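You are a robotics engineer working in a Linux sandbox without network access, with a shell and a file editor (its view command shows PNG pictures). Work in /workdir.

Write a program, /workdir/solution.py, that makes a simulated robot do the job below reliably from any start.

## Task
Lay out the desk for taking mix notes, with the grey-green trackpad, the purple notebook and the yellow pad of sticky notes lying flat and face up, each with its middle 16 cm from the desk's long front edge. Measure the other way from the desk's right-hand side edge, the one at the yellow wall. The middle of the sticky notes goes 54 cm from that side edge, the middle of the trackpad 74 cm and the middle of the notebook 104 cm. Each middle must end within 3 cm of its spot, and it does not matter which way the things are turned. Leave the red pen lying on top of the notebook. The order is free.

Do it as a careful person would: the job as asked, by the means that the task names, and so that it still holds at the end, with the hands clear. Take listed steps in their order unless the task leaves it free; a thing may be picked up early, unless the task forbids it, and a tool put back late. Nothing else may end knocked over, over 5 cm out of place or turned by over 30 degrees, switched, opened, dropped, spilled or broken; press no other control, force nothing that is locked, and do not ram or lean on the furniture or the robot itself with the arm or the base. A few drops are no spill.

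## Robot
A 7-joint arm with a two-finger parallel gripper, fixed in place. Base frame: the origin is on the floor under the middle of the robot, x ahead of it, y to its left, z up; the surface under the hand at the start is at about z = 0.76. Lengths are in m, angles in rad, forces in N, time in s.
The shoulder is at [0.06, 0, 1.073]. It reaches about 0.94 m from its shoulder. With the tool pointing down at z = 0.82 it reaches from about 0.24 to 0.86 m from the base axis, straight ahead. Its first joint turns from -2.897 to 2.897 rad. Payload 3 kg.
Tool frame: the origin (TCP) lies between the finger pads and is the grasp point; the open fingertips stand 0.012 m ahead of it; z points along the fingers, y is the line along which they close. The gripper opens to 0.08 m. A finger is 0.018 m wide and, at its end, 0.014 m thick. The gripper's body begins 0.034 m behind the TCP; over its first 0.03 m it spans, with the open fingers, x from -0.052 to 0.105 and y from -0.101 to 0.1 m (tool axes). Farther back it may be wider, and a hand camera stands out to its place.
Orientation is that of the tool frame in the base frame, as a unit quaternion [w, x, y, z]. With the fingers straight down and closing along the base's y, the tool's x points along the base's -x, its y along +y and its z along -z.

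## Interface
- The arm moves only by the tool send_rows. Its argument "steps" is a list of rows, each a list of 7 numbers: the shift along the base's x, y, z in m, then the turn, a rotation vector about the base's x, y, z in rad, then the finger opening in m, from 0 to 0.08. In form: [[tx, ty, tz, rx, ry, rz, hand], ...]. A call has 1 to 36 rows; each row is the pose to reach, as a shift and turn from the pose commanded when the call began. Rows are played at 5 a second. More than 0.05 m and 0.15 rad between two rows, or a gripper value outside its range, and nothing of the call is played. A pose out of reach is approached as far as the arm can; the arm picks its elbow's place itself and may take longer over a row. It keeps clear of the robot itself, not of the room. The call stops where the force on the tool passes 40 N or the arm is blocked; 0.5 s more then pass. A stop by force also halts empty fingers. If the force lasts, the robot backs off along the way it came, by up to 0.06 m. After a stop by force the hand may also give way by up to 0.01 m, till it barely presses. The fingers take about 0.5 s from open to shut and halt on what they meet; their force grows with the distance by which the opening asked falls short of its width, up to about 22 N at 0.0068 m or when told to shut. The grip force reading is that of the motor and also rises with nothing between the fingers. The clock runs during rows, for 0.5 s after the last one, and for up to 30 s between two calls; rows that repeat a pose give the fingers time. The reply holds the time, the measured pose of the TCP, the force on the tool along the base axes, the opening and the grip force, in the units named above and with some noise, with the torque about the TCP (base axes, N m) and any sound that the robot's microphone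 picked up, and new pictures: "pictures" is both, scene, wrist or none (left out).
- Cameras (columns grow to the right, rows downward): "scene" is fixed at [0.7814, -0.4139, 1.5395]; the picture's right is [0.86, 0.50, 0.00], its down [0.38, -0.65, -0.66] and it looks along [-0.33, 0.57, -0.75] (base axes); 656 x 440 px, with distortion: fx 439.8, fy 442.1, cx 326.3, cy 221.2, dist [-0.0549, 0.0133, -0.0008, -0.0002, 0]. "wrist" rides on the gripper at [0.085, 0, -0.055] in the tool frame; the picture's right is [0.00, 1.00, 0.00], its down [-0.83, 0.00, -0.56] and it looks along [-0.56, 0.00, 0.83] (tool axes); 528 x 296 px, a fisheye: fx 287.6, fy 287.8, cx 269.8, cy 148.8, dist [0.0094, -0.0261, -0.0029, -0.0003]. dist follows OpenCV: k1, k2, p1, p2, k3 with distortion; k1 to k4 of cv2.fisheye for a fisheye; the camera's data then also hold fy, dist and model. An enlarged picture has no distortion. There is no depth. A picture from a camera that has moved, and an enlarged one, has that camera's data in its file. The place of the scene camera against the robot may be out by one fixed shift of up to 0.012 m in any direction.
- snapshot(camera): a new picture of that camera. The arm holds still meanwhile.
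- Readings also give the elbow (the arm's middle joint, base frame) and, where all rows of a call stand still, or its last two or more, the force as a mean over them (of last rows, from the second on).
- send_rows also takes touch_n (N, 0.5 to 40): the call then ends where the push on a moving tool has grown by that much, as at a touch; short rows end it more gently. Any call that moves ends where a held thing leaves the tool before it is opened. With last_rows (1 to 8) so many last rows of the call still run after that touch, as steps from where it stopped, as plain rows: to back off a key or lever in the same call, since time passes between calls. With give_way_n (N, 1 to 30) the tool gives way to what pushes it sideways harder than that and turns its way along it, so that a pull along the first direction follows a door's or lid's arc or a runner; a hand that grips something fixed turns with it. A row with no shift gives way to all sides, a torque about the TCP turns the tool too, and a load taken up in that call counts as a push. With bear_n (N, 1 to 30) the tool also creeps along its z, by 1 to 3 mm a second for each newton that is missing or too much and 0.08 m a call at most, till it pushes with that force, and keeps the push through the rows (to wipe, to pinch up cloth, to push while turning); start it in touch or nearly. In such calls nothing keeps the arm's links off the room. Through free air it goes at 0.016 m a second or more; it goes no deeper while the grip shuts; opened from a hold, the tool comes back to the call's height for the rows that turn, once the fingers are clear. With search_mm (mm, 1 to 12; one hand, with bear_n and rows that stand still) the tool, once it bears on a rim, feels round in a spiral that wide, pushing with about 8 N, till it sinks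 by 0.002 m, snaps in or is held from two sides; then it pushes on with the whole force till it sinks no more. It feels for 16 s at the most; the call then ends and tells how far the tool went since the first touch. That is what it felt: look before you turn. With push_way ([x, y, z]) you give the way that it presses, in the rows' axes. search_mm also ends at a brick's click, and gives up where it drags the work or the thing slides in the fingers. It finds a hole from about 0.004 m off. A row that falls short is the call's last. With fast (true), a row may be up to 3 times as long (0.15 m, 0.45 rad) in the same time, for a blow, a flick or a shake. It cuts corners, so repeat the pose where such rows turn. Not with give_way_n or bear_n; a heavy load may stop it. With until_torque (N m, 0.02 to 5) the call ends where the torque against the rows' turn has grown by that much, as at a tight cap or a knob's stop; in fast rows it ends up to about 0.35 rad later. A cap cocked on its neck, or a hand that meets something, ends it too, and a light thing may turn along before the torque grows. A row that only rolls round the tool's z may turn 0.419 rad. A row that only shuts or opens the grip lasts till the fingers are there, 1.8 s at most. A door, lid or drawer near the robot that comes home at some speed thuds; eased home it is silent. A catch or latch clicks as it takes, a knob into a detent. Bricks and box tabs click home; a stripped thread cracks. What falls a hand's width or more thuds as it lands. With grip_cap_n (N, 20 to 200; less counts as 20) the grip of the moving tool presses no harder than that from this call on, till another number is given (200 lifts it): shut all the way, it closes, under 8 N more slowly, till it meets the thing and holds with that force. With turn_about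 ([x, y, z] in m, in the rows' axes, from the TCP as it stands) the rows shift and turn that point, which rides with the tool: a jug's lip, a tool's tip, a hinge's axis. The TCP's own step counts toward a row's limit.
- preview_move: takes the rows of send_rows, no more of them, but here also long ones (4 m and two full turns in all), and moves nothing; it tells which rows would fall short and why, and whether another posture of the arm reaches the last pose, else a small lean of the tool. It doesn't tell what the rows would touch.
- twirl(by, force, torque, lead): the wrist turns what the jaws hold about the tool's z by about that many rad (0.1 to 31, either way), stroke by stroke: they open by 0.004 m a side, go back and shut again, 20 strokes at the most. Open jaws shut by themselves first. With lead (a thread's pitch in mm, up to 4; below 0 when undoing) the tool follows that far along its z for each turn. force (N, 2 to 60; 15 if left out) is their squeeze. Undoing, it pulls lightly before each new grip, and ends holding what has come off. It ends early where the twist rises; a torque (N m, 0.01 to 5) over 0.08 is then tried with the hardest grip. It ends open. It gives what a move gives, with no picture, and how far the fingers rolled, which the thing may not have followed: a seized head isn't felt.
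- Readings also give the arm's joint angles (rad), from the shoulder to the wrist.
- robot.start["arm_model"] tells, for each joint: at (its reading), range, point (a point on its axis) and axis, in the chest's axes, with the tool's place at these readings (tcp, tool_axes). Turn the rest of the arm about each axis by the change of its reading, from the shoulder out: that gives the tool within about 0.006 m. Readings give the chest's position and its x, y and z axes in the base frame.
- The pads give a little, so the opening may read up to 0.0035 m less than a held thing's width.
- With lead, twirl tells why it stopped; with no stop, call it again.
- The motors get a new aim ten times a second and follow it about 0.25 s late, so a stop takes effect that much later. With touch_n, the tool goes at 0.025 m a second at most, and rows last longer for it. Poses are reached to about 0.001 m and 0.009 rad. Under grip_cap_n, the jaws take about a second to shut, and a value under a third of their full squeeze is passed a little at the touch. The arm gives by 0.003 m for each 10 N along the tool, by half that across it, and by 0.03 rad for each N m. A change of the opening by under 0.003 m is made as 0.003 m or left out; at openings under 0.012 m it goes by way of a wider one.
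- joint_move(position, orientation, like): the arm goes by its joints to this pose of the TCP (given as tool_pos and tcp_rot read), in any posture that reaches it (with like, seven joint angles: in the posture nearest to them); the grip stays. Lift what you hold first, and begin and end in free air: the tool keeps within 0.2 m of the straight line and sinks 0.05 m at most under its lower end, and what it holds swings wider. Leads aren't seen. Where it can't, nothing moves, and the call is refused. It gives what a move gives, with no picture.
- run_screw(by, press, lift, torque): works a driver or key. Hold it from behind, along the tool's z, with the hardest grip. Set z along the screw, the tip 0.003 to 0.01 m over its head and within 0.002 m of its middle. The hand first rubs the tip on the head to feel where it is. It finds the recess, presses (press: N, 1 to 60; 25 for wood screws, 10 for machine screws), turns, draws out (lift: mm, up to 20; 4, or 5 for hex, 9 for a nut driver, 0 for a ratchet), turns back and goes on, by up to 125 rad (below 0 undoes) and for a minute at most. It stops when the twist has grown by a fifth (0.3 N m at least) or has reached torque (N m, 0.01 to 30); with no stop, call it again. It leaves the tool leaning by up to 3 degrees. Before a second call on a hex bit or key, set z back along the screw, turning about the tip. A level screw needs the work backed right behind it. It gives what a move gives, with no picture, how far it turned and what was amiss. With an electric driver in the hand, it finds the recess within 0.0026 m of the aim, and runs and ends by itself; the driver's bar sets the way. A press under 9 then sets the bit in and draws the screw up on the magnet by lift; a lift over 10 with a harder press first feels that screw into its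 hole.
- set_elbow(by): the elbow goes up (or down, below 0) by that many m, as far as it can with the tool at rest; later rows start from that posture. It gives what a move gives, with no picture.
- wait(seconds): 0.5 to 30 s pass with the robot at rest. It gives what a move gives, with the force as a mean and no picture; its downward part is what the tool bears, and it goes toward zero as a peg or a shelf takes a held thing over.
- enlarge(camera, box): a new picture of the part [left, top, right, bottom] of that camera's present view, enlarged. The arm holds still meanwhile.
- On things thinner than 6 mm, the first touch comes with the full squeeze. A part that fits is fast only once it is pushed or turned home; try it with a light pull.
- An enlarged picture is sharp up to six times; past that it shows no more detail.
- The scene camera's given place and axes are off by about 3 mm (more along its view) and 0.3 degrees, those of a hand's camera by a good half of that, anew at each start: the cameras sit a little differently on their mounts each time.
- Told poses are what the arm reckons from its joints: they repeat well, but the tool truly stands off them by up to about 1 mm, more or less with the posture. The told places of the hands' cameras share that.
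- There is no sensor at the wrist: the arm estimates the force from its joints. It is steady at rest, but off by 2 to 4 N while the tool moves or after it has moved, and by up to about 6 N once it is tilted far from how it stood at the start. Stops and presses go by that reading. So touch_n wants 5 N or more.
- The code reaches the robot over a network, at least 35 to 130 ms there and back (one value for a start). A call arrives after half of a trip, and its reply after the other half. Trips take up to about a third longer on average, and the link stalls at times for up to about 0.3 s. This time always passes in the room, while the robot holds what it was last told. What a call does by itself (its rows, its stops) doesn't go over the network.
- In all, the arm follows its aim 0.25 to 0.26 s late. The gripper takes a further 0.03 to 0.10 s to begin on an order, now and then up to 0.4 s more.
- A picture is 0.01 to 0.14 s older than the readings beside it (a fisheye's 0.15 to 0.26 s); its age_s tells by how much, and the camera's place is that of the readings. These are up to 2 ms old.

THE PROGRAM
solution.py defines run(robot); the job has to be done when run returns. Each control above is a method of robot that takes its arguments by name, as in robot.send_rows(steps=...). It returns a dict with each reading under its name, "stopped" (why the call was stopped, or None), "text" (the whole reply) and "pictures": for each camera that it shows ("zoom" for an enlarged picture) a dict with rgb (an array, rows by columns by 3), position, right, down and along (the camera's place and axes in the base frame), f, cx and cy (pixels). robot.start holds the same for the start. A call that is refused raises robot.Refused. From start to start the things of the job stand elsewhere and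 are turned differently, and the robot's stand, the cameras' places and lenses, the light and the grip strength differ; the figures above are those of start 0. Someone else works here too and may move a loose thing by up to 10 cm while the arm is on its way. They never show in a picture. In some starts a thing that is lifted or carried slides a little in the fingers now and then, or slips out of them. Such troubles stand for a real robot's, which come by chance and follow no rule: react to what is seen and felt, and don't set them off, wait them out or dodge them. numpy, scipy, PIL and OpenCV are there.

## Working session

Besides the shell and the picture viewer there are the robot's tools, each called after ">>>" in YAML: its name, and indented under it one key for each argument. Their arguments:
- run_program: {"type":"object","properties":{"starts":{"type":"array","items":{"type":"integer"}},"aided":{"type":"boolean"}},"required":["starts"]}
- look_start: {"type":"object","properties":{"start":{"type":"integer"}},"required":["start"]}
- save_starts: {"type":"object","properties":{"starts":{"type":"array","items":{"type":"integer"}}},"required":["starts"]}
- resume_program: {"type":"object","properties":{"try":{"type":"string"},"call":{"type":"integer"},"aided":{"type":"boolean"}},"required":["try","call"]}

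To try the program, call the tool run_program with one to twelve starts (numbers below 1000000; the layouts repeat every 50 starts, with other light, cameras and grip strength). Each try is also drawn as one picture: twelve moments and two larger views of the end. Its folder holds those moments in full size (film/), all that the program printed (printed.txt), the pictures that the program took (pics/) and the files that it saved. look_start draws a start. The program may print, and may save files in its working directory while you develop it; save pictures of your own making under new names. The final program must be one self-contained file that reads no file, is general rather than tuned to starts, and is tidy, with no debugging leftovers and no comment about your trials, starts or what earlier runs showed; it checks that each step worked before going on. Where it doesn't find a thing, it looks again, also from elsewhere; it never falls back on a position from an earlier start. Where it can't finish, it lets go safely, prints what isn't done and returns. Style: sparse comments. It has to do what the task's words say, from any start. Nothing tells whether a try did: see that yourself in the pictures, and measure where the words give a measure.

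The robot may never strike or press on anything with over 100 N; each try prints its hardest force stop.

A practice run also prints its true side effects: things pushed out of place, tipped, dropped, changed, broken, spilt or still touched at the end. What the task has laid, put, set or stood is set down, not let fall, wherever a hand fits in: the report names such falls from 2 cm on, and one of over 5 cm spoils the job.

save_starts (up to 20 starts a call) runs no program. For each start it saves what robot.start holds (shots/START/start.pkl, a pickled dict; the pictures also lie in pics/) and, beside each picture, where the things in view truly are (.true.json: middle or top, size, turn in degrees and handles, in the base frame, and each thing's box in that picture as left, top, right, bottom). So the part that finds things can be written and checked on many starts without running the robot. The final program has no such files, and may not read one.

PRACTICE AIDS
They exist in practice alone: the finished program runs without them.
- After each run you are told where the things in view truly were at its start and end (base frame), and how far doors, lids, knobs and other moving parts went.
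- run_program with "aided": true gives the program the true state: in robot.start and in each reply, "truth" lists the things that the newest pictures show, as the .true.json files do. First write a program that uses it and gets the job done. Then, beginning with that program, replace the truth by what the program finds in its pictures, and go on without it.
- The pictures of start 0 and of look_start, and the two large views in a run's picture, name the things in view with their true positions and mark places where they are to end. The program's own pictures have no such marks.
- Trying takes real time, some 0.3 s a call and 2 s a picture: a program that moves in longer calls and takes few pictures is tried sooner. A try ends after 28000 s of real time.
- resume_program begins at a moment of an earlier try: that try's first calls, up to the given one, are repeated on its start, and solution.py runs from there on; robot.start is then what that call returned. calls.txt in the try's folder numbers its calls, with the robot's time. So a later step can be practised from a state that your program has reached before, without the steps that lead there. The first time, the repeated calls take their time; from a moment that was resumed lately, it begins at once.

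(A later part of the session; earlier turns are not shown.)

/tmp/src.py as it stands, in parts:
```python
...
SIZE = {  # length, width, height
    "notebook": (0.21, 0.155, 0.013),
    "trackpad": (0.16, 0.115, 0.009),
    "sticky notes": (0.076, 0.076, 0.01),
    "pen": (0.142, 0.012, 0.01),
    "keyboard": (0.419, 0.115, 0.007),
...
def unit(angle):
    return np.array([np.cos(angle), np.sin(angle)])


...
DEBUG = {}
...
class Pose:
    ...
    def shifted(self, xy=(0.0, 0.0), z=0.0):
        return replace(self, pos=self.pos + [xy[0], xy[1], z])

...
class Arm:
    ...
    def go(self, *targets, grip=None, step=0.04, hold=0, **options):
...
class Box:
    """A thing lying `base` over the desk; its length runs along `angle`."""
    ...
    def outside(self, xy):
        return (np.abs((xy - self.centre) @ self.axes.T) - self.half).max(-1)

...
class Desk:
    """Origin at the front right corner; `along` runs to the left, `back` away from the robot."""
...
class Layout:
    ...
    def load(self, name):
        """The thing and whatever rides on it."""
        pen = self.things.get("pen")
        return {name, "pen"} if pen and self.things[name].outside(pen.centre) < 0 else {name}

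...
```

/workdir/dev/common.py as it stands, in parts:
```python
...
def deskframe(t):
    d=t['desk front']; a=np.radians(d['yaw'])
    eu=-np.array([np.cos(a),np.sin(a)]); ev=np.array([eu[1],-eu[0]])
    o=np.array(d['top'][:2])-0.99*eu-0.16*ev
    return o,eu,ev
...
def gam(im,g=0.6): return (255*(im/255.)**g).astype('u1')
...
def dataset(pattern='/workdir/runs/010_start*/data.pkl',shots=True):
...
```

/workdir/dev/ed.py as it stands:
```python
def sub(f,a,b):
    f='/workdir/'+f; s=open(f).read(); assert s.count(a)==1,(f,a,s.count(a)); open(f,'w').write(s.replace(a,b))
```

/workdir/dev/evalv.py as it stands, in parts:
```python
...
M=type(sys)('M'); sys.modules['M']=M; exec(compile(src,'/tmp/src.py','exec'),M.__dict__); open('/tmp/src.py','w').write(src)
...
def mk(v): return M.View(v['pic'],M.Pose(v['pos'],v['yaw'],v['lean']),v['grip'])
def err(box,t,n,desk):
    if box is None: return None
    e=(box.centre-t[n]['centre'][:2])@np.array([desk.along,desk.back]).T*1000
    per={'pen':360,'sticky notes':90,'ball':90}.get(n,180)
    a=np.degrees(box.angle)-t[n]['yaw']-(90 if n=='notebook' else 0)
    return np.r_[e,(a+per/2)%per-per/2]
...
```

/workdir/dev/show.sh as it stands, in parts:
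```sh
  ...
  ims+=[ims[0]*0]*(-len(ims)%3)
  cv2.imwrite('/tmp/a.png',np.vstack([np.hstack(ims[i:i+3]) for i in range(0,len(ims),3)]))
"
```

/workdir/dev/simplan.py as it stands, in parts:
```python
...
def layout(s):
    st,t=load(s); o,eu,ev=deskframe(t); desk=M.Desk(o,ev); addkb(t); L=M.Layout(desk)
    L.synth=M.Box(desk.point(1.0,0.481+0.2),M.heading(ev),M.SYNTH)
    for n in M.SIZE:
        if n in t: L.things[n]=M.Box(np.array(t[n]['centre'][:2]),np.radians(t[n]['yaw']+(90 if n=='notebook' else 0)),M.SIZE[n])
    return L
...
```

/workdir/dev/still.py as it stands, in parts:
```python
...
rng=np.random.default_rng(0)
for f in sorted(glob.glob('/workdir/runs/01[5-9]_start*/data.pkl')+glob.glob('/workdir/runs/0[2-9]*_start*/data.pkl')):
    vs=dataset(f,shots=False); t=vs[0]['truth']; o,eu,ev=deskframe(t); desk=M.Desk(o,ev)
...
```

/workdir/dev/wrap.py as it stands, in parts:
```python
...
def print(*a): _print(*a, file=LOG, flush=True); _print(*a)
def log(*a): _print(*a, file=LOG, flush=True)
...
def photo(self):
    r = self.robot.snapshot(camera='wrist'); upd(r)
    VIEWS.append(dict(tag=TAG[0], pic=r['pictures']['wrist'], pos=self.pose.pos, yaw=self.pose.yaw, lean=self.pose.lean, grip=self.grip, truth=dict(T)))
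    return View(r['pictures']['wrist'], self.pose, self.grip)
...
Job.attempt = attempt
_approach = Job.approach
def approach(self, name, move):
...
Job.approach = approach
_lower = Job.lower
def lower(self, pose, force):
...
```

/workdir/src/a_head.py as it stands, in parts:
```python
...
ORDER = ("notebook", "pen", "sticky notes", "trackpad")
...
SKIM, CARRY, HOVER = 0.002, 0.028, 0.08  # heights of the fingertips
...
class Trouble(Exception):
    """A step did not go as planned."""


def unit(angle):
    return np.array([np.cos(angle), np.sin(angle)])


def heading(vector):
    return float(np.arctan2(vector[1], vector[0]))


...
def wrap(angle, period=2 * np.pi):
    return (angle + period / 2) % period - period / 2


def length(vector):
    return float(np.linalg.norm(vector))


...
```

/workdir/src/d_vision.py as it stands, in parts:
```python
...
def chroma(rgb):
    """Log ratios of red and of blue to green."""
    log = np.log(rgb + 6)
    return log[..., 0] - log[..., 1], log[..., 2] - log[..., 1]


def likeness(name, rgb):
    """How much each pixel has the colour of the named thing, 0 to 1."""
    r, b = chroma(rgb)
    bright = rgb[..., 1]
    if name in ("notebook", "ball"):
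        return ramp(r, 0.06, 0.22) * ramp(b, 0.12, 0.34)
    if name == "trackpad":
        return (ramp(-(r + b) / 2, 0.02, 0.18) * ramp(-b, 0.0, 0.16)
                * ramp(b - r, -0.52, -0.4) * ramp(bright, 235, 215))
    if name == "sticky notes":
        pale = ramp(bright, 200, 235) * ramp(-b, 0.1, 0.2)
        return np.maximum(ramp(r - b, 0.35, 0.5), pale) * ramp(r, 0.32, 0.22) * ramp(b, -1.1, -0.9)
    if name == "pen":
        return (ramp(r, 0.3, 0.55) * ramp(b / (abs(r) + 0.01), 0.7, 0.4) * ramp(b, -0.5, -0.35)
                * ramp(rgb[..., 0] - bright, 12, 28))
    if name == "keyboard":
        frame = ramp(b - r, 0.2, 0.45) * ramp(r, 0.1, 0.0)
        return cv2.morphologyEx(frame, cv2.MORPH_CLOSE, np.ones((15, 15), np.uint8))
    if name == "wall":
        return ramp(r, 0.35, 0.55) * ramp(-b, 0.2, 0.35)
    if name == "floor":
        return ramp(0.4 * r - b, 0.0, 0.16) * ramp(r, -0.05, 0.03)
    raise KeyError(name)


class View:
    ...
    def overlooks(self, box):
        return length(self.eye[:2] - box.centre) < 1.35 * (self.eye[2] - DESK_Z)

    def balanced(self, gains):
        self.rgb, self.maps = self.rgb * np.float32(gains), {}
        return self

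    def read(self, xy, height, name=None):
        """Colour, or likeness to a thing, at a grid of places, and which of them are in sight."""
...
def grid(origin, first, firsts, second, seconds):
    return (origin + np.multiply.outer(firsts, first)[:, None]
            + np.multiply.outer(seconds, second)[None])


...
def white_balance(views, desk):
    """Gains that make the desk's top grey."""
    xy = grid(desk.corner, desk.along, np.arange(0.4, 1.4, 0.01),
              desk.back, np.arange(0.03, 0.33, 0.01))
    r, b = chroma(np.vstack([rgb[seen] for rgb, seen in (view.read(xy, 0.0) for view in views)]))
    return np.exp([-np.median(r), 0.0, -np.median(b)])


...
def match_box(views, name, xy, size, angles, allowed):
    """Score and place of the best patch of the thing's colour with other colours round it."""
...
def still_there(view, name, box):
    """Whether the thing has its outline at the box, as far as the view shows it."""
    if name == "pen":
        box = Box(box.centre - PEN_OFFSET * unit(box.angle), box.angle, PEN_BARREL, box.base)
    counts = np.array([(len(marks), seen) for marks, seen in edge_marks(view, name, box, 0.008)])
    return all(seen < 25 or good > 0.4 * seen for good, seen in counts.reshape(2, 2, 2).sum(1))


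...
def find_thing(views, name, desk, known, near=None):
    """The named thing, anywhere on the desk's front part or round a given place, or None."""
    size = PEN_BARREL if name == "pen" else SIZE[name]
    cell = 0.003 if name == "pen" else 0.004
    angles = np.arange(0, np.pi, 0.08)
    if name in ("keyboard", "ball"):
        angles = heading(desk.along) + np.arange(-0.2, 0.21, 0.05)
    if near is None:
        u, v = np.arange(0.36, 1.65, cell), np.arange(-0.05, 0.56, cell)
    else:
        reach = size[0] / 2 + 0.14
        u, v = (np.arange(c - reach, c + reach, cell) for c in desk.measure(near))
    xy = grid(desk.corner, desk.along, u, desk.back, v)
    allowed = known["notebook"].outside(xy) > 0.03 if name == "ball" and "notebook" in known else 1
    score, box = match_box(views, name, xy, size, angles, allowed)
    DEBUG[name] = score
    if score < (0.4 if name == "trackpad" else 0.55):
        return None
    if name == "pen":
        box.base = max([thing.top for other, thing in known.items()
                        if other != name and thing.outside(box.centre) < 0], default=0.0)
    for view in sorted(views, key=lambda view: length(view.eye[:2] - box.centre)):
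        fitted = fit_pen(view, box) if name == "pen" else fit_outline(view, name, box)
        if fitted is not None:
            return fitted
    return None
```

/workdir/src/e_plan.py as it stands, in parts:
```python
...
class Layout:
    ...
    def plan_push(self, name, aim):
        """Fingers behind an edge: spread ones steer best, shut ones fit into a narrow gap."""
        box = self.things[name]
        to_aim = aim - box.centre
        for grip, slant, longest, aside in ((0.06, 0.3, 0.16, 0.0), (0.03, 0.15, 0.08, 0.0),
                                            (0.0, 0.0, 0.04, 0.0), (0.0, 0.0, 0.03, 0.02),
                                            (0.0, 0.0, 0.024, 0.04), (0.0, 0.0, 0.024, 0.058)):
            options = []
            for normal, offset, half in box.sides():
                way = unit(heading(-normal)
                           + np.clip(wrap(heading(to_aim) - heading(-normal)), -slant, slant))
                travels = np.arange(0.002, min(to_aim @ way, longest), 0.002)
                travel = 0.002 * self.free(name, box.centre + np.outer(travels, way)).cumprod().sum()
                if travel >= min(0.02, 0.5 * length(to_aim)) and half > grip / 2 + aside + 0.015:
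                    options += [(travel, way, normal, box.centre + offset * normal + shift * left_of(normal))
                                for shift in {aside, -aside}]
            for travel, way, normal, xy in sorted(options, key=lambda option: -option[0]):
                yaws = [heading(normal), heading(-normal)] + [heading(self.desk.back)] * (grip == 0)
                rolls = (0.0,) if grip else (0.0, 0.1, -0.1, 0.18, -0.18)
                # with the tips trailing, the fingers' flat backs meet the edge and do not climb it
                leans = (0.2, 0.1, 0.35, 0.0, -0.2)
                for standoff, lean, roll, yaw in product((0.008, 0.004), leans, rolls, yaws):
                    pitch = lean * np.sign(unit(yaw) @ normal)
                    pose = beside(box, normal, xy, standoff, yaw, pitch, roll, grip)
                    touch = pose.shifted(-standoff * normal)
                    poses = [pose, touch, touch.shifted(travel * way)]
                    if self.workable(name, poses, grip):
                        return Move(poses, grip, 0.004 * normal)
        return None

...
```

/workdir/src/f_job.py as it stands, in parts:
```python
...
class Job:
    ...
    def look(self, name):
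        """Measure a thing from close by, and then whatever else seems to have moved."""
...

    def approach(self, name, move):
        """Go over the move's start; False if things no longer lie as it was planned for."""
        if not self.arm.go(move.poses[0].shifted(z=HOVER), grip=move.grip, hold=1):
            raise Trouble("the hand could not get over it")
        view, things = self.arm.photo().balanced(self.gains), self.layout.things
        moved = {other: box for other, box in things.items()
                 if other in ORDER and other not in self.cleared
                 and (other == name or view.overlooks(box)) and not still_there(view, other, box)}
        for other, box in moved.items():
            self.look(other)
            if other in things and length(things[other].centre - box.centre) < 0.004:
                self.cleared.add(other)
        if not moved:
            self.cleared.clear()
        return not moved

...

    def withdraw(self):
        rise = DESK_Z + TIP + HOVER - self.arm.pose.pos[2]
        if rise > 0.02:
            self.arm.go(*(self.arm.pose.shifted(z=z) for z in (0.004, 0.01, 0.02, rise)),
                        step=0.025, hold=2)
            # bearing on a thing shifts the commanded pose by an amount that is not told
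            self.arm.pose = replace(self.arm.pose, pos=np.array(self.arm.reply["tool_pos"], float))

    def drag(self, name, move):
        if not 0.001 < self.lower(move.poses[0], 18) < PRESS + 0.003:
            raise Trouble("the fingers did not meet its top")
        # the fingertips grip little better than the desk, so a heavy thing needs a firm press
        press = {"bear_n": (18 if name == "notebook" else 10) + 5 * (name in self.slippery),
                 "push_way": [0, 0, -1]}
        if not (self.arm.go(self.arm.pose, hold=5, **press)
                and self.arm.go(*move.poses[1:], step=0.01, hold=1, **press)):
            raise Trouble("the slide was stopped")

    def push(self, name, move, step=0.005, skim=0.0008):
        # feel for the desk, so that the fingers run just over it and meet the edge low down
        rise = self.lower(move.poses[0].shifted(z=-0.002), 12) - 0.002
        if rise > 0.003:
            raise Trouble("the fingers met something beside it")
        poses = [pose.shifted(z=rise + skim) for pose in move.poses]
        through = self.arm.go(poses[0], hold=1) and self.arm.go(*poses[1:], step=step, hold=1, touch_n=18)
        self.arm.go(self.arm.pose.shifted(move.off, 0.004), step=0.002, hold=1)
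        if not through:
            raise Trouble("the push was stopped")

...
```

>>> resume_program:
  try: "021_start14"
  call: 89
  aided: true

```text
start 14: the program ran to its end; ended at 704 s after 457 calls; force stops 2, the hardest at 40 N; side effects: none; picture: runs/023_start14/film.png
truly, at the start (base frame, m): trackpad middle [0.619, 0.209, 0.765], turned -90.0 degrees; desk front top [0.52, 0.37, 0.76], turned -90.0 degrees; notebook middle [0.469, 0.568, 0.766], turned -90.0 degrees; pen middle [0.461, 0.233, 0.765], turned 129.0 degrees; sticky notes middle [0.446, -0.126, 0.765], turned 42.0 degrees; trackpad click plate middle [0.617, 0.209, 0.768], slid to -0.0 (shut 0.0, open 0.001); second control key middle [0.736, 0.353, 0.767], slid to -0.0 (shut 0.0, open 0.001); menu key middle [0.736, 0.378, 0.767], slid to -0.0 (shut 0.0, open 0.001); left arrow key middle [0.737, 0.326, 0.767], slid to -0.0 (shut 0.0, open 0.001); second alt key middle [0.736, 0.401, 0.767], slid to -0.0 (shut 0.0, open 0.001); down arrow key middle [0.737, 0.308, 0.767], slid to -0.0 (shut 0.0, open 0.001); right arrow key middle [0.737, 0.29, 0.767], slid to -0.0 (shut 0.0, open 0.001); keypad zero key middle [0.738, 0.258, 0.767], slid to -0.0 (shut 0.0, open 0.001); second shift key middle [0.754, 0.365, 0.767], slid to -0.0 (shut 0.0, open 0.001); space bar middle [0.735, 0.476, 0.767], slid to -0.0 (shut 0.0, open 0.001); slash key middle [0.754, 0.399, 0.767], slid to -0.0 (shut 0.0, open 0.001)
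truly, at the end (base frame, m): trackpad middle [0.526, 0.189, 0.765], turned -89.0 degrees; desk front top [0.52, 0.37, 0.76], turned -90.0 degrees; notebook middle [0.522, 0.422, 0.766], turned -90.0 degrees; pen middle [0.524, 0.418, 0.779], turned -180.0 degrees; sticky notes middle [0.524, -0.075, 0.765], turned 42.0 degrees; trackpad click plate middle [0.524, 0.189, 0.768], slid to -0.0 (shut 0.0, open 0.001); main click button middle [0.707, -0.017, 0.776], slid to -0.0 (shut 0.0, open 0.001); keypad enter key middle [0.738, 0.212, 0.767], slid to -0.0 (shut 0.0, open 0.001); menu click button middle [0.71, -0.079, 0.776], slid to -0.0 (shut 0.0, open 0.001); keypad full-stop key middle [0.738, 0.231, 0.767], slid to -0.0 (shut 0.0, open 0.001); keypad tab key middle [0.756, 0.213, 0.767], slid to -0.0 (shut 0.0, open 0.001); trackball ball middle [0.753, -0.045, 0.795], turned -90.0 degrees; keypad three key middle [0.756, 0.231, 0.767], slid to -0.0 (shut 0.0, open 0.001); keypad zero key middle [0.738, 0.258, 0.767], slid to -0.0 (shut 0.0, open 0.001); keypad equals key middle [0.775, 0.213, 0.768], slid to -0.0 (shut 0.0, open 0.001); trackball middle [0.748, -0.048, 0.776], turned -88.0 degrees
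truly, parts that move: trackpad click plate slides from 0 (shut) to 1 (open) mm: -0 at the start, -0 to -0 on the way, -0 at the end; second control key slides from 0 (shut) to 1 (open) mm: -0 at the start, -0 to -0 on the way, -0 at the end; menu key slides from 0 (shut) to 1 (open) mm: -0 at the start, -0 to -0 on the way, -0 at the end; left arrow key slides from 0 (shut) to 1 (open) mm: -0 at the start, -0 to -0 on the way, -0 at the end; second alt key slides from 0 (shut) to 1 (open) mm: -0 at the start, -0 to -0 on the way, -0 at the end; down arrow key slides from 0 (shut) to 1 (open) mm: -0 at the start, -0 to -0 on the way, -0 at the end; right arrow key slides from 0 (shut) to 1 (open) mm: -0 at the start, -0 to -0 on the way, -0 at the end; keypad zero key slides from 0 (shut) to 1 (open) mm: -0 at the start, -0 to -0 on the way, -0 at the end
```

```bash
cd /workdir && cat runs/023*/log.txt
```

```text
0.0 0.0 0.005 0.06 dir 1 rise -0.4 stops 8 dz [np.float64(0.1), np.float64(0.3), np.float64(0.0), np.float64(0.0)] [-0.1, -2.3, 5.3]
0.0 0.0 0.005 0.06 dir -1 rise -0.3 stops 7 dz [np.float64(0.1), np.float64(1.2), np.float64(0.4), np.float64(0.5)] [1.2, -1.6, 1.3]
0.0004 0.0 0.005 0.06 dir 1 rise -0.2 stops 6 dz [np.float64(0.6), np.float64(0.2), np.float64(0.6), np.float64(0.0)] [-0.4, 2.0, 0.5]
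0.0004 0.0 0.005 0.06 dir -1 rise -0.2 stops 8 dz [np.float64(-0.1), np.float64(0.1), np.float64(0.0), np.float64(-0.1)] [0.3, -0.7, 0.7]
0.0012 0.0 0.005 0.06 dir 1 rise -0.1 stops 4 dz [np.float64(0.3), np.float64(0.1), np.float64(0.3), np.float64(0.3)] [0.1, 1.5, -0.5]
0.0012 0.0 0.005 0.06 dir -1 rise 0.2 stops 4 dz [np.float64(0.1), np.float64(0.1), np.float64(-1.4), np.float64(0.4)] [0.1, -1.6, -0.2]
0.0025 0.0 0.005 0.06 dir 1 rise -0.2 stops 4 dz [np.float64(0.7), np.float64(0.2), np.float64(0.4), np.float64(-0.5)] [-1.2, 1.2, -0.5]
0.0025 0.0 0.005 0.06 dir -1 rise -0.2 stops 6 dz [np.float64(0.0), np.float64(0.0), np.float64(-0.2), np.float64(0.6)] [0.5, -1.1, -0.1]
0.0004 0.2 0.005 0.06 dir 1 rise 0.7 stops 8 dz [np.float64(0.6), np.float64(0.1), np.float64(0.4), np.float64(0.1)] [-1.1, 1.7, -0.4]
0.0004 0.2 0.005 0.06 dir -1 rise 0.5 stops 7 dz [np.float64(0.5), np.float64(0.5), np.float64(0.4), np.float64(0.3)] [1.1, -1.5, 1.3]
0.0012 0.2 0.005 0.06 dir 1 rise 0.6 stops 7 dz [np.float64(0.5), np.float64(0.1), np.float64(1.3), np.float64(-0.4)] [-3.2, 3.3, 6.1]
0.0012 0.2 0.005 0.06 dir -1 rise 0.6 stops 8 dz [np.float64(0.9), np.float64(-0.3), np.float64(-0.5), np.float64(-0.4)] [-0.3, -0.4, 0.9]
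0.0025 0.2 0.005 0.06 dir 1 rise 0.4 stops 6 dz [np.float64(1.2), np.float64(0.7), np.float64(0.7), np.float64(0.9)] [-1.0, 1.7, 4.7]
0.0025 0.2 0.005 0.06 dir -1 rise 0.5 stops 6 dz [np.float64(0.6), np.float64(1.1), np.float64(0.3), np.float64(0.2)] [0.3, -2.0, 1.8]
0.0012 0.35 0.005 0.06 dir 1 rise 1.2 stops 8 dz [np.float64(0.3), np.float64(0.9), np.float64(0.6), np.float64(0.5)] [-1.0, 1.5, -0.1]
0.0012 0.35 0.005 0.06 dir -1 rise 1.2 stops 8 dz [np.float64(-0.2), np.float64(-0.8), np.float64(0.3), np.float64(-0.2)] [0.3, 0.7, -1.2]
0.0012 0.2 0.002 0.06 dir 1 rise 0.6 stops 8 dz [np.float64(0.6), np.float64(0.7), np.float64(0.6), np.float64(-0.7)] [0.1, 0.9, 1.2]
0.0012 0.2 0.002 0.06 dir -1 rise 0.5 stops 8 dz [np.float64(0.3), np.float64(0.0), np.float64(0.4), np.float64(-0.4)] [-0.4, 0.1, 0.2]
0.0012 0.0 0.002 0.06 dir 1 rise 0.0 stops 4 dz [np.float64(-0.1), np.float64(0.4), np.float64(0.2), np.float64(0.4)] [0.0, 1.7, 0.6]
0.0012 0.0 0.002 0.06 dir -1 rise 0.0 stops 6 dz [np.float64(0.0), np.float64(-0.1), np.float64(0.4), np.float64(-0.2)] [0.0, -3.4, 3.1]
0.0012 0.2 0.005 0.03 dir 1 rise 0.3 stops 7 dz [np.float64(0.5), np.float64(0.5), np.float64(-0.5), np.float64(0.7)] [-0.3, 3.7, 0.7]
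0.0012 0.2 0.005 0.03 dir -1 rise 0.7 stops 6 dz [np.float64(-0.9), np.float64(1.0), np.float64(0.1), np.float64(-0.4)] [-1.4, -3.6, 4.0]
0.0012 -0.12 0.005 0.06 dir 1 rise 0.3 stops 0 dz [np.float64(-0.5), np.float64(-0.9), np.float64(-0.9), np.float64(-0.7)] [-1.4, 2.6, 0.2]
0.0012 -0.12 0.005 0.06 dir -1 rise -0.1 stops 0 dz [np.float64(-0.6), np.float64(-0.3), np.float64(-0.6), np.float64(-0.7)] [-0.8, -0.2, 0.3]
```

```bash
cd /workdir/dev && python3 - <<'E'
from ed import sub
sub('src/e_plan.py','''                # with the tips trailing, the fingers' flat backs meet the edge and do not climb it
                leans = (0.2, 0.1, 0.35, 0.0, -0.2)
''','''                # with the tips leading, the fingers meet the side below its upper edge
                leans = (-0.12, 0.0, 0.2, 0.35)
''')
sub('src/f_job.py','skim=0.0008','skim=0.001')
E
cat > tp.py <<'E'
from evalv import *
np.set_printoptions(precision=2,suppress=True)
rows=[];ims=[]
for f in sorted(glob.glob('/workdir/runs/01[5-9]_start*/data.pkl')+glob.glob('/workdir/runs/0[2-9]*_start*/data.pkl')):
    vs=dataset(f,shots=False); t=vs[0]['truth']; o,eu,ev=deskframe(t); desk=M.Desk(o,ev)
    g=M.white_balance([mk(v) for v in vs[:3]],desk); worst=None
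    for v in vs:
        if v['tag']!='trackpad': continue
        W=mk(v).balanced(g); t=v['truth']['trackpad']; c=np.array(t['centre'][:2])
        b=M.find_thing([W],'trackpad',desk,{},c); sc=M.DEBUG['trackpad']
        if worst is None or sc<worst[0]: worst=(sc,v,W,c,np.radians(t['yaw']))
    sc,v,W,c,a=worst
    xy=M.grid(c,M.unit(a+np.pi/2),np.arange(0.09,-0.09,-0.001),M.unit(a),np.arange(-0.11,0.11,0.001))
    rgb,_=W.read(xy,0.008); like,_=W.read(xy,0.008,'trackpad'); r,b=M.chroma(rgb); inn=M.Box(c,a,(0.15,0.105,0)).outside(xy)<0; out=M.Box(c,a,(0.17,0.125,0)).outside(xy)>0
    rows.append((sc,v['s'],v['i'],np.percentile(r[inn],[10,50,90]),np.percentile(b[inn],[10,50,90]),np.percentile(rgb[inn][:,1],[10,90]).round(),np.percentile(b[out],[10,50,90]),np.vstack([gam(rgb.clip(0,255),0.7),np.repeat((like*255).astype('u1')[...,None],3,2)])))
rows.sort(key=lambda r:r[0])
for r in rows[:6]+rows[-2:]: print('%.2f'%r[0],*r[1:-1])
cv2.imwrite('/tmp/a.png',np.hstack([r[-1] for r in rows[:5]])[...,::-1])
E
python3 tp.py
```

```text
0.42 14 28 [0.03 0.1  0.15] [-0.4  -0.36 -0.27] [35. 50.] [-0.17  0.01  0.09]
0.50 2 41 [-0.    0.05  0.13] [-0.38 -0.33 -0.23] [36. 63.] [-0.19 -0.01  0.06]
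0.56 11 23 [0.   0.05 0.09] [-0.36 -0.32 -0.22] [37. 63.] [-0.17  0.    0.1 ]
0.58 15 22 [-0.05 -0.02  0.05] [-0.31 -0.22 -0.15] [ 31. 107.] [-0.1   0.01  0.13]
0.62 59 28 [-0.07 -0.02  0.06] [-0.33 -0.22 -0.18] [ 48. 105.] [-0.07  0.    0.17]
0.67 20 21 [-0.05 -0.01  0.07] [-0.36 -0.24 -0.2 ] [37. 97.] [-0.11 -0.01  0.14]
0.82 3 25 [-0.11 -0.07 -0.  ] [-0.33 -0.22 -0.15] [ 57. 110.] [-0.12 -0.02  0.15]
0.99 18 24 [-0.12 -0.08 -0.03] [-0.33 -0.25 -0.22] [ 62. 122.] [-0.06 -0.02  0.12]
```

View /tmp/a.png

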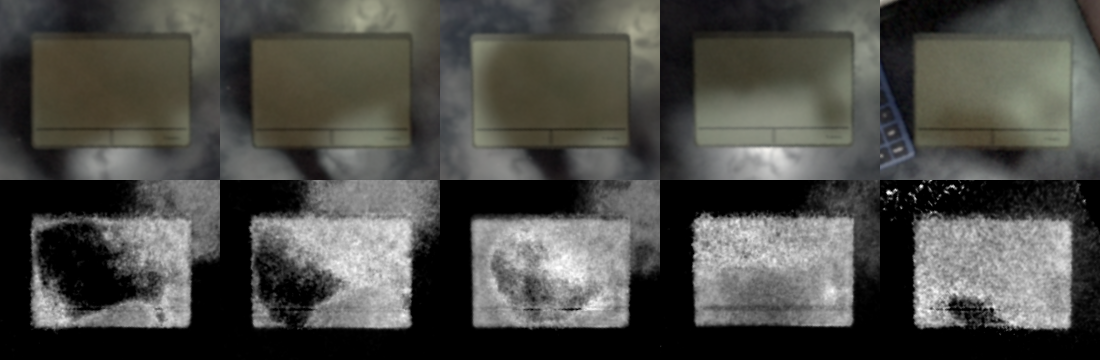

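```bash
cd /workdir/dev && cat > tp2.py <<'E'
from evalv import *
np.set_printoptions(precision=2,suppress=True)
ramp=M.ramp; base=M.likeness
def variant(k):
    def f(name,rgb):
        if name!='trackpad' or k==0: return base(name,rgb)
        r,b=M.chroma(rgb); br=rgb[...,1]
        if k==1: return ramp(-(r+b)/2,0.02,0.15)*ramp(-b,0.0,0.16)*ramp(b-r,-0.68,-0.56)*ramp(br,235,215)
        if k==2: return ramp(-(r+b)/2,0.03,0.14)*ramp(-b,0.04,0.2)*ramp(b-r,-0.68,-0.56)*ramp(br,235,215)
        if k==3: return ramp(-(r+b)/2,0.04,0.12)*ramp(-b,0.06,0.18)*ramp(b-r,-0.68,-0.56)*ramp(br,235,215)
        if k==4: return ramp(-r*0.7-b,0.06,0.28)*ramp(-b,0.02,0.16)*ramp(b-r,-0.68,-0.56)*ramp(br,235,215)
    return f
runs=[]
for f in sorted(glob.glob('/workdir/runs/01[5-9]_start*/data.pkl')+glob.glob('/workdir/runs/0[2-9]*_start*/data.pkl')):
    vs=dataset(f,shots=False); t=vs[0]['truth']; o,eu,ev=deskframe(t); desk=M.Desk(o,ev)
    runs.append((vs,desk,M.white_balance([mk(v) for v in vs[:3]],desk)))
for k in map(int,sys.argv[1:]):
    M.likeness=variant(k); sc=[];er=[];fails=0;sv=[];fa=[];st=0;nst=0
    for vs,desk,g in runs:
        for v in vs:
            if 'trackpad' not in v['tag']: continue
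            W=mk(v).balanced(g); t=v['truth']['trackpad']; c=np.array(t['centre'][:2])
            if v['tag'].startswith('hover'):
                nst+=1; st+=not M.still_there(W,'trackpad',M.Box(c,np.radians(t['yaw']),M.SIZE['trackpad'])); continue
            b=M.find_thing([W],'trackpad',desk,{},c); sc.append(M.DEBUG['trackpad'])
            if b is None: fails+=1
            else: er.append(np.abs(err(b,v['truth'],'trackpad',desk)))
        V=[mk(v).balanced(g) for v in vs if v['tag']=='survey']; t=vs[0]['truth']['trackpad']
        xy=M.grid(desk.corner,desk.along,np.arange(0.36,1.65,0.004),desk.back,np.arange(-0.05,0.56,0.004)); far=np.linalg.norm(xy-t['centre'][:2],axis=-1)>0.1
        A=np.arange(0,np.pi,0.16)
        sv.append(M.match_box(V,'trackpad',xy,M.SIZE['trackpad'],A,~far)[0]); fa.append(M.match_box(V,'trackpad',xy,M.SIZE['trackpad'],A,far)[0])
    print(k,'close',np.percentile(sc,[0,5,50]),'fails',fails,'err90',np.percentile(er,90,axis=0),'max',np.max(er,0),'survey',np.percentile(sv,[0,50]),'false',np.percentile(fa,[50,100]),'hover false',st,nst,flush=True)
E
(python3 tp2.py 0 1 2 > /tmp/o1 2>&1 & python3 tp2.py 3 4 > /tmp/o2 2>&1; wait); cat /tmp/o1 /tmp/o2
```

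```text
0 close [0.42 0.57 0.76] fails 0 err90 [2.82 2.98 0.96] max [4.89 4.87 1.49] survey [0.73 0.86] false [0.17 0.21] hover false 0 102
1 close [0.74 0.8  0.97] fails 0 err90 [2.85 3.05 0.99] max [4.93 4.8  1.51] survey [0.91 1.02] false [0.22 0.33] hover false 0 102
2 close [0.73 0.82 1.01] fails 0 err90 [2.8  3.55 1.03] max [5.21 5.26 1.53] survey [0.93 1.05] false [0.21 0.33] hover false 0 102
3 close [0.89 0.96 1.1 ] fails 0 err90 [3.   3.12 0.96] max [5.19 4.93 1.45] survey [1.   1.13] false [0.22 0.34] hover false 0 102
4 close [0.77 0.86 1.01] fails 0 err90 [2.82 3.22 1.03] max [4.85 4.92 1.6 ] survey [0.89 1.04] false [0.22 0.34] hover false 0 102
```

```bash
cd /workdir/dev && python3 - <<'E'
from ed import sub
sub('src/d_vision.py','''        return (ramp(-(r + b) / 2, 0.02, 0.18) * ramp(-b, 0.0, 0.16)
                * ramp(b - r, -0.52, -0.4) * ramp(bright, 235, 215))''','''        return (ramp(-(r + b) / 2, 0.04, 0.12) * ramp(-b, 0.06, 0.18)
                * ramp(b - r, -0.68, -0.56) * ramp(bright, 235, 215))''')
sub('src/d_vision.py','if score < (0.4 if name == "trackpad" else 0.55):','if score < 0.55:')
sub('src/a_head.py','''    """A step did not go as planned."""
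''','''    """A step did not go as planned."""


class Moved(Trouble):
    """A thing no longer lies where it was seen."""

    def __init__(self, name):
        super().__init__(f"the {name} may have been moved")
        self.name = name
''')
s=open('/workdir/src/f_job.py').read()
a=s.index('    def approach('); b=s.index('    def withdraw(')
s=s[:a]+'''    def confirm(self, name):
        """Check in a new picture that this thing and those in plain view have not been moved."""
        view = self.arm.photo().balanced(self.gains)
        for other, box in self.layout.things.items():
            if (other in set(ORDER) - self.cleared and (other == name or view.overlooks(box))
                    and not still_there(view, other, box)):
                raise Moved(other)

    def attempt(self, name, move, make):
        things = self.layout.things
        self.checked.clear()
        try:
            for height, step in ((HOVER, 0.04), (0.024, 0.02)):
                if not self.arm.go(move.poses[0].shifted(z=height), grip=move.grip, step=step, hold=1):
                    raise Trouble("the hand could not get over it")
                self.confirm(name)
            make(name, move)
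        except Trouble as trouble:
            print(f"{name.capitalize()}: {trouble}.")
            self.withdraw()
            suspect = trouble.name if isinstance(trouble, Moved) else name
            if length(self.displacement(suspect)) < 0.004 and isinstance(trouble, Moved):
                self.cleared.add(suspect)
            return
        self.cleared.clear()
        self.withdraw()
        travel = (move.poses[-1].pos - move.poses[0].pos)[:2]
        for moved in self.layout.load(name):
            things[moved] = replace(things[moved], centre=things[moved].centre + travel)
        if self.displacement(name) @ travel < -0.4 * travel @ travel:
            self.slippery.add(name)

    def displacement(self, name):
        """Look at a thing; tells how far it lies from where it was thought to be."""
        expected = self.layout.things[name]
        self.look(name)
        return self.layout.things.get(name, expected).centre - expected.centre

    def lower(self, pose, force):
        """Come down slowly; tells how far above the pose the hand was held up."""
        if self.arm.go(pose.shifted(z=0.006), step=0.004, touch_n=8):
            self.arm.go(pose, step=0.0012, hold=1, touch_n=force)
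        return self.arm.reply["tool_pos"][2] - pose.pos[2]

'''+s[b:]
open('/workdir/src/f_job.py','w').write(s)
sub('src/f_job.py','''            raise Trouble("the fingers did not meet its top")
''','''            raise Trouble("the fingers did not meet its top")
        self.confirm(name)
''')
sub('src/f_job.py','''        poses = [pose.shifted(z=rise + skim) for pose in move.poses]
        through = self.arm.go(poses[0], hold=1) and self.arm.go(*poses[1:], step=step, hold=1, touch_n=18)
''','''        poses = [pose.shifted(z=rise + skim) for pose in move.poses]
        self.arm.go(poses[0], hold=1)
        self.confirm(name)
        through = self.arm.go(*poses[1:], step=step, hold=1, touch_n=18)
''')
sub('src/f_job.py','''            raise Trouble("the fingers met something beside it")
        try:
''','''            raise Trouble("the fingers met something beside it")
        self.confirm(name)
        try:
''')
s=open('/workdir/dev/wrap.py').read()
a=s.index('_approach = '); b=s.index('_lower = Job.lower')
s=s[:a]+'''_confirm = Job.confirm
def confirm(self, name):
    try: _confirm(self, name)
    except Moved as m: log('MOVED?', m.name, f'v{len(VIEWS)-1} z{self.arm.pose.pos[2]-0.7725:.3f} true shift', length(self.layout.things[m.name].centre - T[m.name]['centre'][:2]) if m.name in T else ''); raise
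Job.confirm = confirm
'''+s[b:]
open('/workdir/dev/wrap.py','w').write(s)
E
python3 simplan.py > /tmp/sim.txt; grep -c . /tmp/sim.txt; grep LEFT /tmp/sim.txt; grep -o "push tra[^;]*" /tmp/sim.txt | grep -o "g[0-9] l[0-9.]*" | sort | uniq -c; cd ..; ./build.sh dev
```

```text
35
     22 g0 l0.35
     69 g6 l0.12
     22 g6 l0.35
1112 solution.py
```

>>> run_program:
  starts: [14,16,17,19]
  aided: true

```text
start 14: the program ran to its end; ended at 210 s after 129 calls; force stops 0; side effects: none; picture: runs/024_start14/film.png
truly, at the start (base frame, m): trackpad middle [0.619, 0.209, 0.765], turned -90.0 degrees; desk front top [0.52, 0.37, 0.76], turned -90.0 degrees; notebook middle [0.469, 0.568, 0.766], turned -90.0 degrees; pen middle [0.461, 0.233, 0.765], turned 129.0 degrees; sticky notes middle [0.446, -0.126, 0.765], turned 42.0 degrees; trackpad click plate middle [0.617, 0.209, 0.768], slid to -0.0 (shut 0.0, open 0.001); second control key middle [0.736, 0.353, 0.767], slid to -0.0 (shut 0.0, open 0.001); menu key middle [0.736, 0.378, 0.767], slid to -0.0 (shut 0.0, open 0.001); left arrow key middle [0.737, 0.326, 0.767], slid to -0.0 (shut 0.0, open 0.001); second alt key middle [0.736, 0.401, 0.767], slid to -0.0 (shut 0.0, open 0.001); down arrow key middle [0.737, 0.308, 0.767], slid to -0.0 (shut 0.0, open 0.001); right arrow key middle [0.737, 0.29, 0.767], slid to -0.0 (shut 0.0, open 0.001); keypad zero key middle [0.738, 0.258, 0.767], slid to -0.0 (shut 0.0, open 0.001); second shift key middle [0.754, 0.365, 0.767], slid to -0.0 (shut 0.0, open 0.001); space bar middle [0.735, 0.476, 0.767], slid to -0.0 (shut 0.0, open 0.001); slash key middle [0.754, 0.399, 0.767], slid to -0.0 (shut 0.0, open 0.001)
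truly, at the end (base frame, m): trackpad middle [0.52, 0.129, 0.765], turned -91.0 degrees; desk front top [0.52, 0.37, 0.76], turned -90.0 degrees; notebook middle [0.519, 0.428, 0.766], turned -89.0 degrees; pen middle [0.52, 0.424, 0.778], turned -178.0 degrees; sticky notes middle [0.524, -0.068, 0.765], turned 42.0 degrees; menu click button middle [0.71, -0.079, 0.776], slid to -0.0 (shut 0.0, open 0.001); main click button middle [0.707, -0.017, 0.776], slid to -0.0 (shut 0.0, open 0.001); trackball ball middle [0.753, -0.045, 0.795], turned -90.0 degrees; trackpad click plate middle [0.518, 0.129, 0.768], slid to -0.0 (shut 0.0, open 0.001); trackball middle [0.748, -0.048, 0.776], turned -88.0 degrees; cassette middle [0.56, -0.34, 0.766], turned -102.0 degrees; cassette middle [0.44, -0.33, 0.766], turned -83.0 degrees; backup drive middle [0.7, -0.375, 0.765], turned -82.0 degrees; keypad enter key middle [0.738, 0.212, 0.767], slid to -0.0 (shut 0.0, open 0.001); treble b key middle [0.893, 0.065, 0.817], turned to -0.0 degrees (shut 0.0, open 3.0); keypad tab key middle [0.756, 0.213, 0.767], slid to -0.0 (shut 0.0, open 0.001)
truly, parts that move: trackpad click plate slides from 0 (shut) to 1 (open) mm: -0 at the start, -0 to -0 on the way, -0 at the end; second control key slides from 0 (shut) to 1 (open) mm: -0 at the start, -0 to -0 on the way, -0 at the end; menu key slides from 0 (shut) to 1 (open) mm: -0 at the start, -0 to -0 on the way, -0 at the end; left arrow key slides from 0 (shut) to 1 (open) mm: -0 at the start, -0 to -0 on the way, -0 at the end; second alt key slides from 0 (shut) to 1 (open) mm: -0 at the start, -0 to -0 on the way, -0 at the end; down arrow key slides from 0 (shut) to 1 (open) mm: -0 at the start, -0 to -0 on the way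, -0 at the end; right arrow key slides from 0 (shut) to 1 (open) mm: -0 at the start, -0 to -0 on the way, -0 at the end; keypad zero key slides from 0 (shut) to 1 (open) mm: -0 at the start, -0 to -0 on the way, -0 at the end
Notebook: the notebook may have been moved.
The desk is laid out.

start 16: the program ran to its end; ended at 259 s after 160 calls; force stops 0; side effects: none; picture: runs/024_start16/film.png
truly, at the start (base frame, m): trackpad middle [0.788, 0.165, 0.765], turned -90.0 degrees; desk front top [0.52, 0.42, 0.76], turned -90.0 degrees; notebook middle [0.554, 0.655, 0.766], turned -90.0 degrees; pen middle [0.594, 0.164, 0.765], turned 169.0 degrees; sticky notes middle [0.594, 0.026, 0.765], turned -108.0 degrees; cassette middle [0.44, -0.28, 0.766], turned -83.0 degrees; cassette middle [0.56, -0.29, 0.766], turned -102.0 degrees; tape rewind key middle [0.408, -0.428, 0.81], slid to -0.0 (shut 0.0, open 0.003); cassette lid middle [0.502, -0.472, 0.815], turned to 0.3 degrees (shut 0.0, open 100.0); tape play key middle [0.408, -0.472, 0.81], slid to -0.0 (shut 0.0, open 0.003); menu click button middle [0.71, -0.029, 0.776], slid to -0.0 (shut 0.0, open 0.001); backup drive middle [0.7, -0.325, 0.765], turned -82.0 degrees; cassette player middle [0.512, -0.472, 0.787], turned -90.0 degrees; main click button middle [0.707, 0.033, 0.776], slid to -0.0 (shut 0.0, open 0.001); trackball ball middle [0.753, 0.005, 0.795], turned -90.0 degrees; tape stop key middle [0.408, -0.516, 0.81], slid to -0.0 (shut 0.0, open 0.003)
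truly, at the end (base frame, m): trackpad middle [0.518, 0.178, 0.765], turned -110.0 degrees; desk front top [0.52, 0.42, 0.76], turned -90.0 degrees; notebook middle [0.519, 0.481, 0.766], turned -90.0 degrees; pen middle [0.523, 0.478, 0.778], turned -179.0 degrees; sticky notes middle [0.518, -0.025, 0.765], turned -108.0 degrees; menu click button middle [0.71, -0.029, 0.776], slid to -0.0 (shut 0.0, open 0.001); main click button middle [0.707, 0.033, 0.776], slid to -0.0 (shut 0.0, open 0.001); trackpad click plate middle [0.516, 0.179, 0.768], slid to -0.0 (shut 0.0, open 0.001); trackball ball middle [0.753, 0.005, 0.795], turned -90.0 degrees; trackball middle [0.748, 0.002, 0.776], turned -88.0 degrees; cassette middle [0.44, -0.28, 0.766], turned -83.0 degrees; cassette middle [0.56, -0.29, 0.766], turned -102.0 degrees; backup drive middle [0.7, -0.325, 0.765], turned -82.0 degrees; treble b key middle [0.893, 0.115, 0.817], turned to -0.0 degrees (shut 0.0, open 3.0); highest c key middle [0.902, 0.094, 0.817], turned to -0.0 degrees (shut 0.0, open 3.0); keypad enter key middle [0.734, 0.289, 0.767], slid to -0.0 (shut 0.0, open 0.001)
truly, parts that move: tape rewind key slides from 0 (shut) to 3 (open) mm: -0 at the start, -0 to -0 on the way, -0 at the end; cassette lid turns from 0 (shut) to 100 (open) degrees: 0.3 at the start, 0.3 to 0.3 on the way, 0.3 at the end; tape play key slides from 0 (shut) to 3 (open) mm: -0 at the start, -0 to -0 on the way, -0 at the end; menu click button slides from 0 (shut) to 1 (open) mm: -0 at the start, -0 to -0 on the way, -0 at the end; main click button slides from 0 (shut) to 1 (open) mm: -0 at the start, -0 to -0 on the way, -0 at the end; tape stop key slides from 0 (shut) to 3 (open) mm: -0 at the start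, -0 to -0 on the way, -0 at the end; treble d key turns from 0 (shut) to 3 (open) degrees: -0 at the start, -0 to -0 on the way, -0 at the end; treble e key turns from 0 (shut) to 3 (open) degrees: -0 at the start, -0 to -0 on the way, -0 at the end
Notebook: the notebook may have been moved.
Trackpad: the trackpad may have been moved.
The desk is laid out.

start 17: the program ran to its end; ended at 268 s after 171 calls; force stops 0; side effects: none; picture: runs/024_start17/film.png
truly, at the start (base frame, m): trackpad middle [0.838, 0.115, 0.765], turned -90.0 degrees; desk front top [0.57, 0.37, 0.76], turned -90.0 degrees; notebook middle [0.569, 0.509, 0.766], turned -90.0 degrees; pen middle [0.548, 0.168, 0.765], turned -72.0 degrees; sticky notes middle [0.643, -0.094, 0.765], turned -47.0 degrees; main click button middle [0.757, -0.017, 0.776], slid to -0.0 (shut 0.0, open 0.001); keypad enter key middle [0.788, 0.212, 0.767], slid to -0.0 (shut 0.0, open 0.001); keypad full-stop key middle [0.788, 0.231, 0.767], slid to -0.0 (shut 0.0, open 0.001); keypad zero key middle [0.788, 0.258, 0.767], slid to -0.0 (shut 0.0, open 0.001); keypad tab key middle [0.806, 0.213, 0.767], slid to -0.0 (shut 0.0, open 0.001); keypad three key middle [0.806, 0.231, 0.767], slid to -0.0 (shut 0.0, open 0.001); right arrow key middle [0.787, 0.29, 0.767], slid to -0.0 (shut 0.0, open 0.001); keypad two key middle [0.806, 0.249, 0.767], slid to -0.0 (shut 0.0, open 0.001); menu click button middle [0.76, -0.079, 0.776], slid to -0.0 (shut 0.0, open 0.001); down arrow key middle [0.787, 0.308, 0.767], slid to -0.0 (shut 0.0, open 0.001); keypad one key middle [0.806, 0.267, 0.767], slid to -0.0 (shut 0.0, open 0.001)
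truly, at the end (base frame, m): trackpad middle [0.569, 0.123, 0.765], turned -110.0 degrees; desk front top [0.57, 0.37, 0.76], turned -90.0 degrees; notebook middle [0.567, 0.426, 0.766], turned -90.0 degrees; pen middle [0.566, 0.419, 0.778], turned 1.0 degrees; sticky notes middle [0.568, -0.073, 0.765], turned -47.0 degrees; menu click button middle [0.76, -0.079, 0.776], slid to -0.0 (shut 0.0, open 0.001); main click button middle [0.757, -0.017, 0.776], slid to -0.0 (shut 0.0, open 0.001); trackpad click plate middle [0.567, 0.124, 0.768], slid to -0.0 (shut 0.0, open 0.001); trackball ball middle [0.803, -0.045, 0.795], turned -90.0 degrees; trackball middle [0.798, -0.048, 0.776], turned -88.0 degrees; cassette middle [0.49, -0.33, 0.766], turned -83.0 degrees; cassette middle [0.61, -0.34, 0.766], turned -102.0 degrees; backup drive middle [0.75, -0.375, 0.765], turned -82.0 degrees; treble b key middle [0.943, 0.065, 0.817], turned to -0.0 degrees (shut 0.0, open 3.0); highest c key middle [0.952, 0.044, 0.817], turned to -0.0 degrees (shut 0.0, open 3.0); keypad enter key middle [0.783, 0.239, 0.767], slid to -0.0 (shut 0.0, open 0.001)
truly, parts that move: main click button slides from 0 (shut) to 1 (open) mm: -0 at the start, -0 to -0 on the way, -0 at the end; keypad enter key slides from 0 (shut) to 1 (open) mm: -0 at the start, -0 to -0 on the way, -0 at the end; keypad full-stop key slides from 0 (shut) to 1 (open) mm: -0 at the start, -0 to -0 on the way, -0 at the end; keypad zero key slides from 0 (shut) to 1 (open) mm: -0 at the start, -0 to -0 on the way, -0 at the end; keypad tab key slides from 0 (shut) to 1 (open) mm: -0 at the start, -0 to -0 on the way, -0 at the end; keypad three key slides from 0 (shut) to 1 (open) mm: -0 at the start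, -0 to -0 on the way, -0 at the end; right arrow key slides from 0 (shut) to 1 (open) mm: -0 at the start, -0 to -0 on the way, -0 at the end; keypad two key slides from 0 (shut) to 1 (open) mm: -0 at the start, -0 to -0 on the way, -0 at the end
Notebook: the notebook may have been moved.
Trackpad: the trackpad may have been moved.
Trackpad: the trackpad may have been moved.
The desk is laid out.

start 19: the program ran to its end; ended at 301 s after 190 calls; force stops 0; side effects: none; picture: runs/024_start19/film.png
truly, at the start (base frame, m): trackpad middle [0.838, 0.115, 0.765], turned -90.0 degrees; desk front top [0.57, 0.37, 0.76], turned -90.0 degrees; notebook middle [0.6, 0.639, 0.766], turned -90.0 degrees; pen middle [0.63, 0.372, 0.765], turned 110.0 degrees; sticky notes middle [0.645, -0.086, 0.765], turned -58.0 degrees
truly, at the end (base frame, m): trackpad middle [0.57, 0.116, 0.765], turned -110.0 degrees; desk front top [0.57, 0.37, 0.76], turned -90.0 degrees; notebook middle [0.57, 0.418, 0.766], turned -90.0 degrees; pen middle [0.571, 0.414, 0.778], turned -179.0 degrees; sticky notes middle [0.567, -0.084, 0.765], turned -58.0 degrees; menu click button middle [0.76, -0.079, 0.776], slid to -0.0 (shut 0.0, open 0.001); main click button middle [0.757, -0.017, 0.776], slid to -0.0 (shut 0.0, open 0.001); trackpad click plate middle [0.568, 0.117, 0.768], slid to -0.0 (shut 0.0, open 0.001); trackball ball middle [0.803, -0.045, 0.795], turned -90.0 degrees; trackball middle [0.798, -0.048, 0.776], turned -88.0 degrees; cassette middle [0.49, -0.33, 0.766], turned -83.0 degrees; cassette middle [0.61, -0.34, 0.766], turned -102.0 degrees; backup drive middle [0.75, -0.375, 0.765], turned -82.0 degrees; treble b key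 middle [0.943, 0.065, 0.817], turned to -0.0 degrees (shut 0.0, open 3.0); highest c key middle [0.952, 0.044, 0.817], turned to -0.0 degrees (shut 0.0, open 3.0); treble a key middle [0.942, 0.089, 0.817], turned to -0.0 degrees (shut 0.0, open 3.0)
truly, parts that move: tape rewind key slides from 0 (shut) to 3 (open) mm: -0 at the start, -0 to -0 on the way, -0 at the end; cassette lid turns from 0 (shut) to 100 (open) degrees: 0.3 at the start, 0.3 to 0.3 on the way, 0.3 at the end; copy button slides from 0 (shut) to 2 (open) mm: -0 at the start, -0 to -0 on the way, -0 at the end; trackpad click plate slides from 0 (shut) to 1 (open) mm: -0 at the start, -0 to -0 on the way, -0 at the end; keypad zero key slides from 0 (shut) to 1 (open) mm: -0 at the start, -0 to -0 on the way, -0 at the end; treble e key turns from 0 (shut) to 3 (open) degrees: -0 at the start, -0 to -0 on the way, -0 at the end; treble f key turns from 0 (shut) to 3 (open) degrees: -0 at the start, -0 to -0 on the way, -0 at the end; treble d key turns from 0 (shut) to 3 (open) degrees: -0 at the start, -0 to -0 on the way, -0 at the end
Trackpad: the trackpad may have been moved.
Trackpad: the trackpad may have been moved.
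Trackpad: the trackpad may have been moved.
The desk is laid out.
```

```bash
cd /workdir && python3 dev/brief.py
```

```text
== 024_start14 dr:no dr:no ca:pe dr:st pu:tr pu:tr pu:tr {'no': 0.9, 'tr': 0.93, 'st': 1.22, 'pe': 1.27, 'ke': 0.81, 'ba': 1.05} kb [('1.026 0.422', '1')] [('1.021 0.423', '1')]
      desk [ 0.361 -0.613] [1.    0.001] err [array([7., 1.]), array([7., 1.])] synth 0.482 views 5
      MOVED? notebook v9 z0.034 true shift 0.08863566248663803
      Notebook: the notebook may have been moved.
      The desk is laid out.
== 024_start16 dr:no dr:no ca:pe dr:st pr:tr pu:tr pu:tr pu:tr pu:tr pu:tr {'no': 0.85, 'tr': 1.12, 'st': 0.62, 'pe': 1.19, 'ke': 0.69, 'ba': 1.04} kb [('1.024 0.423', '1')] [('1.044 0.426', '-1')]
      desk [ 0.361 -0.561] [1.    0.005] err [array([ 9., -2.]), array([ 9., -4.])] synth 0.483 views 5
      MOVED? notebook v8 z0.035 true shift 0.07224787531043624
      Notebook: the notebook may have been moved.
      MOVED? trackpad v39 z0.002 true shift 0.006353749708256623
      Trackpad: the trackpad may have been moved.
      The desk is laid out.
== 024_start17 dr:no dr:no ca:pe dr:st pr:tr pr:tr pu:tr pu:tr pu:tr pu:tr pu:tr {'no': 0.85, 'tr': 1.09, 'st': 1.2, 'pe': 1.25, 'ke': 0.82, 'ba': 1.01} kb [('1.025 0.422', '1')] [('1.052 0.424', '-1')]
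      spot notebook v4 [1.118 0.16 ] 90 s1.22 err [-9.  1.] -0
      MOVED? notebook v9 z0.010 true shift 0.008696431747838813
      Notebook: the notebook may have been moved.
      MOVED? trackpad v30 z0.001 true shift 0.003057875315346551
      Trackpad: the trackpad may have been moved.
      MOVED? trackpad v43 z0.002 true shift 0.003890060472410026
      Trackpad: the trackpad may have been moved.
      The desk is laid out.
== 024_start19 dr:no ca:pe dr:no dr:st pr:tr pr:tr pu:tr pu:tr pu:tr pu:tr pu:tr pu:tr {'no': 0.88, 'tr': 1.07, 'st': 1.18, 'pe': 1.19, 'ke': 0.88, 'ba': 0.98} kb [('1.035 0.423', '1')] [('1.059 0.424', '-1')]
      MOVED? trackpad v33 z0.003 true shift 0.0026415395504414243
      Trackpad: the trackpad may have been moved.
      MOVED? trackpad v42 z0.004 true shift 0.0029692094261353484
      Trackpad: the trackpad may have been moved.
      MOVED? trackpad v50 z0.003 true shift 0.0022066284909689773
      Trackpad: the trackpad may have been moved.
      The desk is laid out.
```

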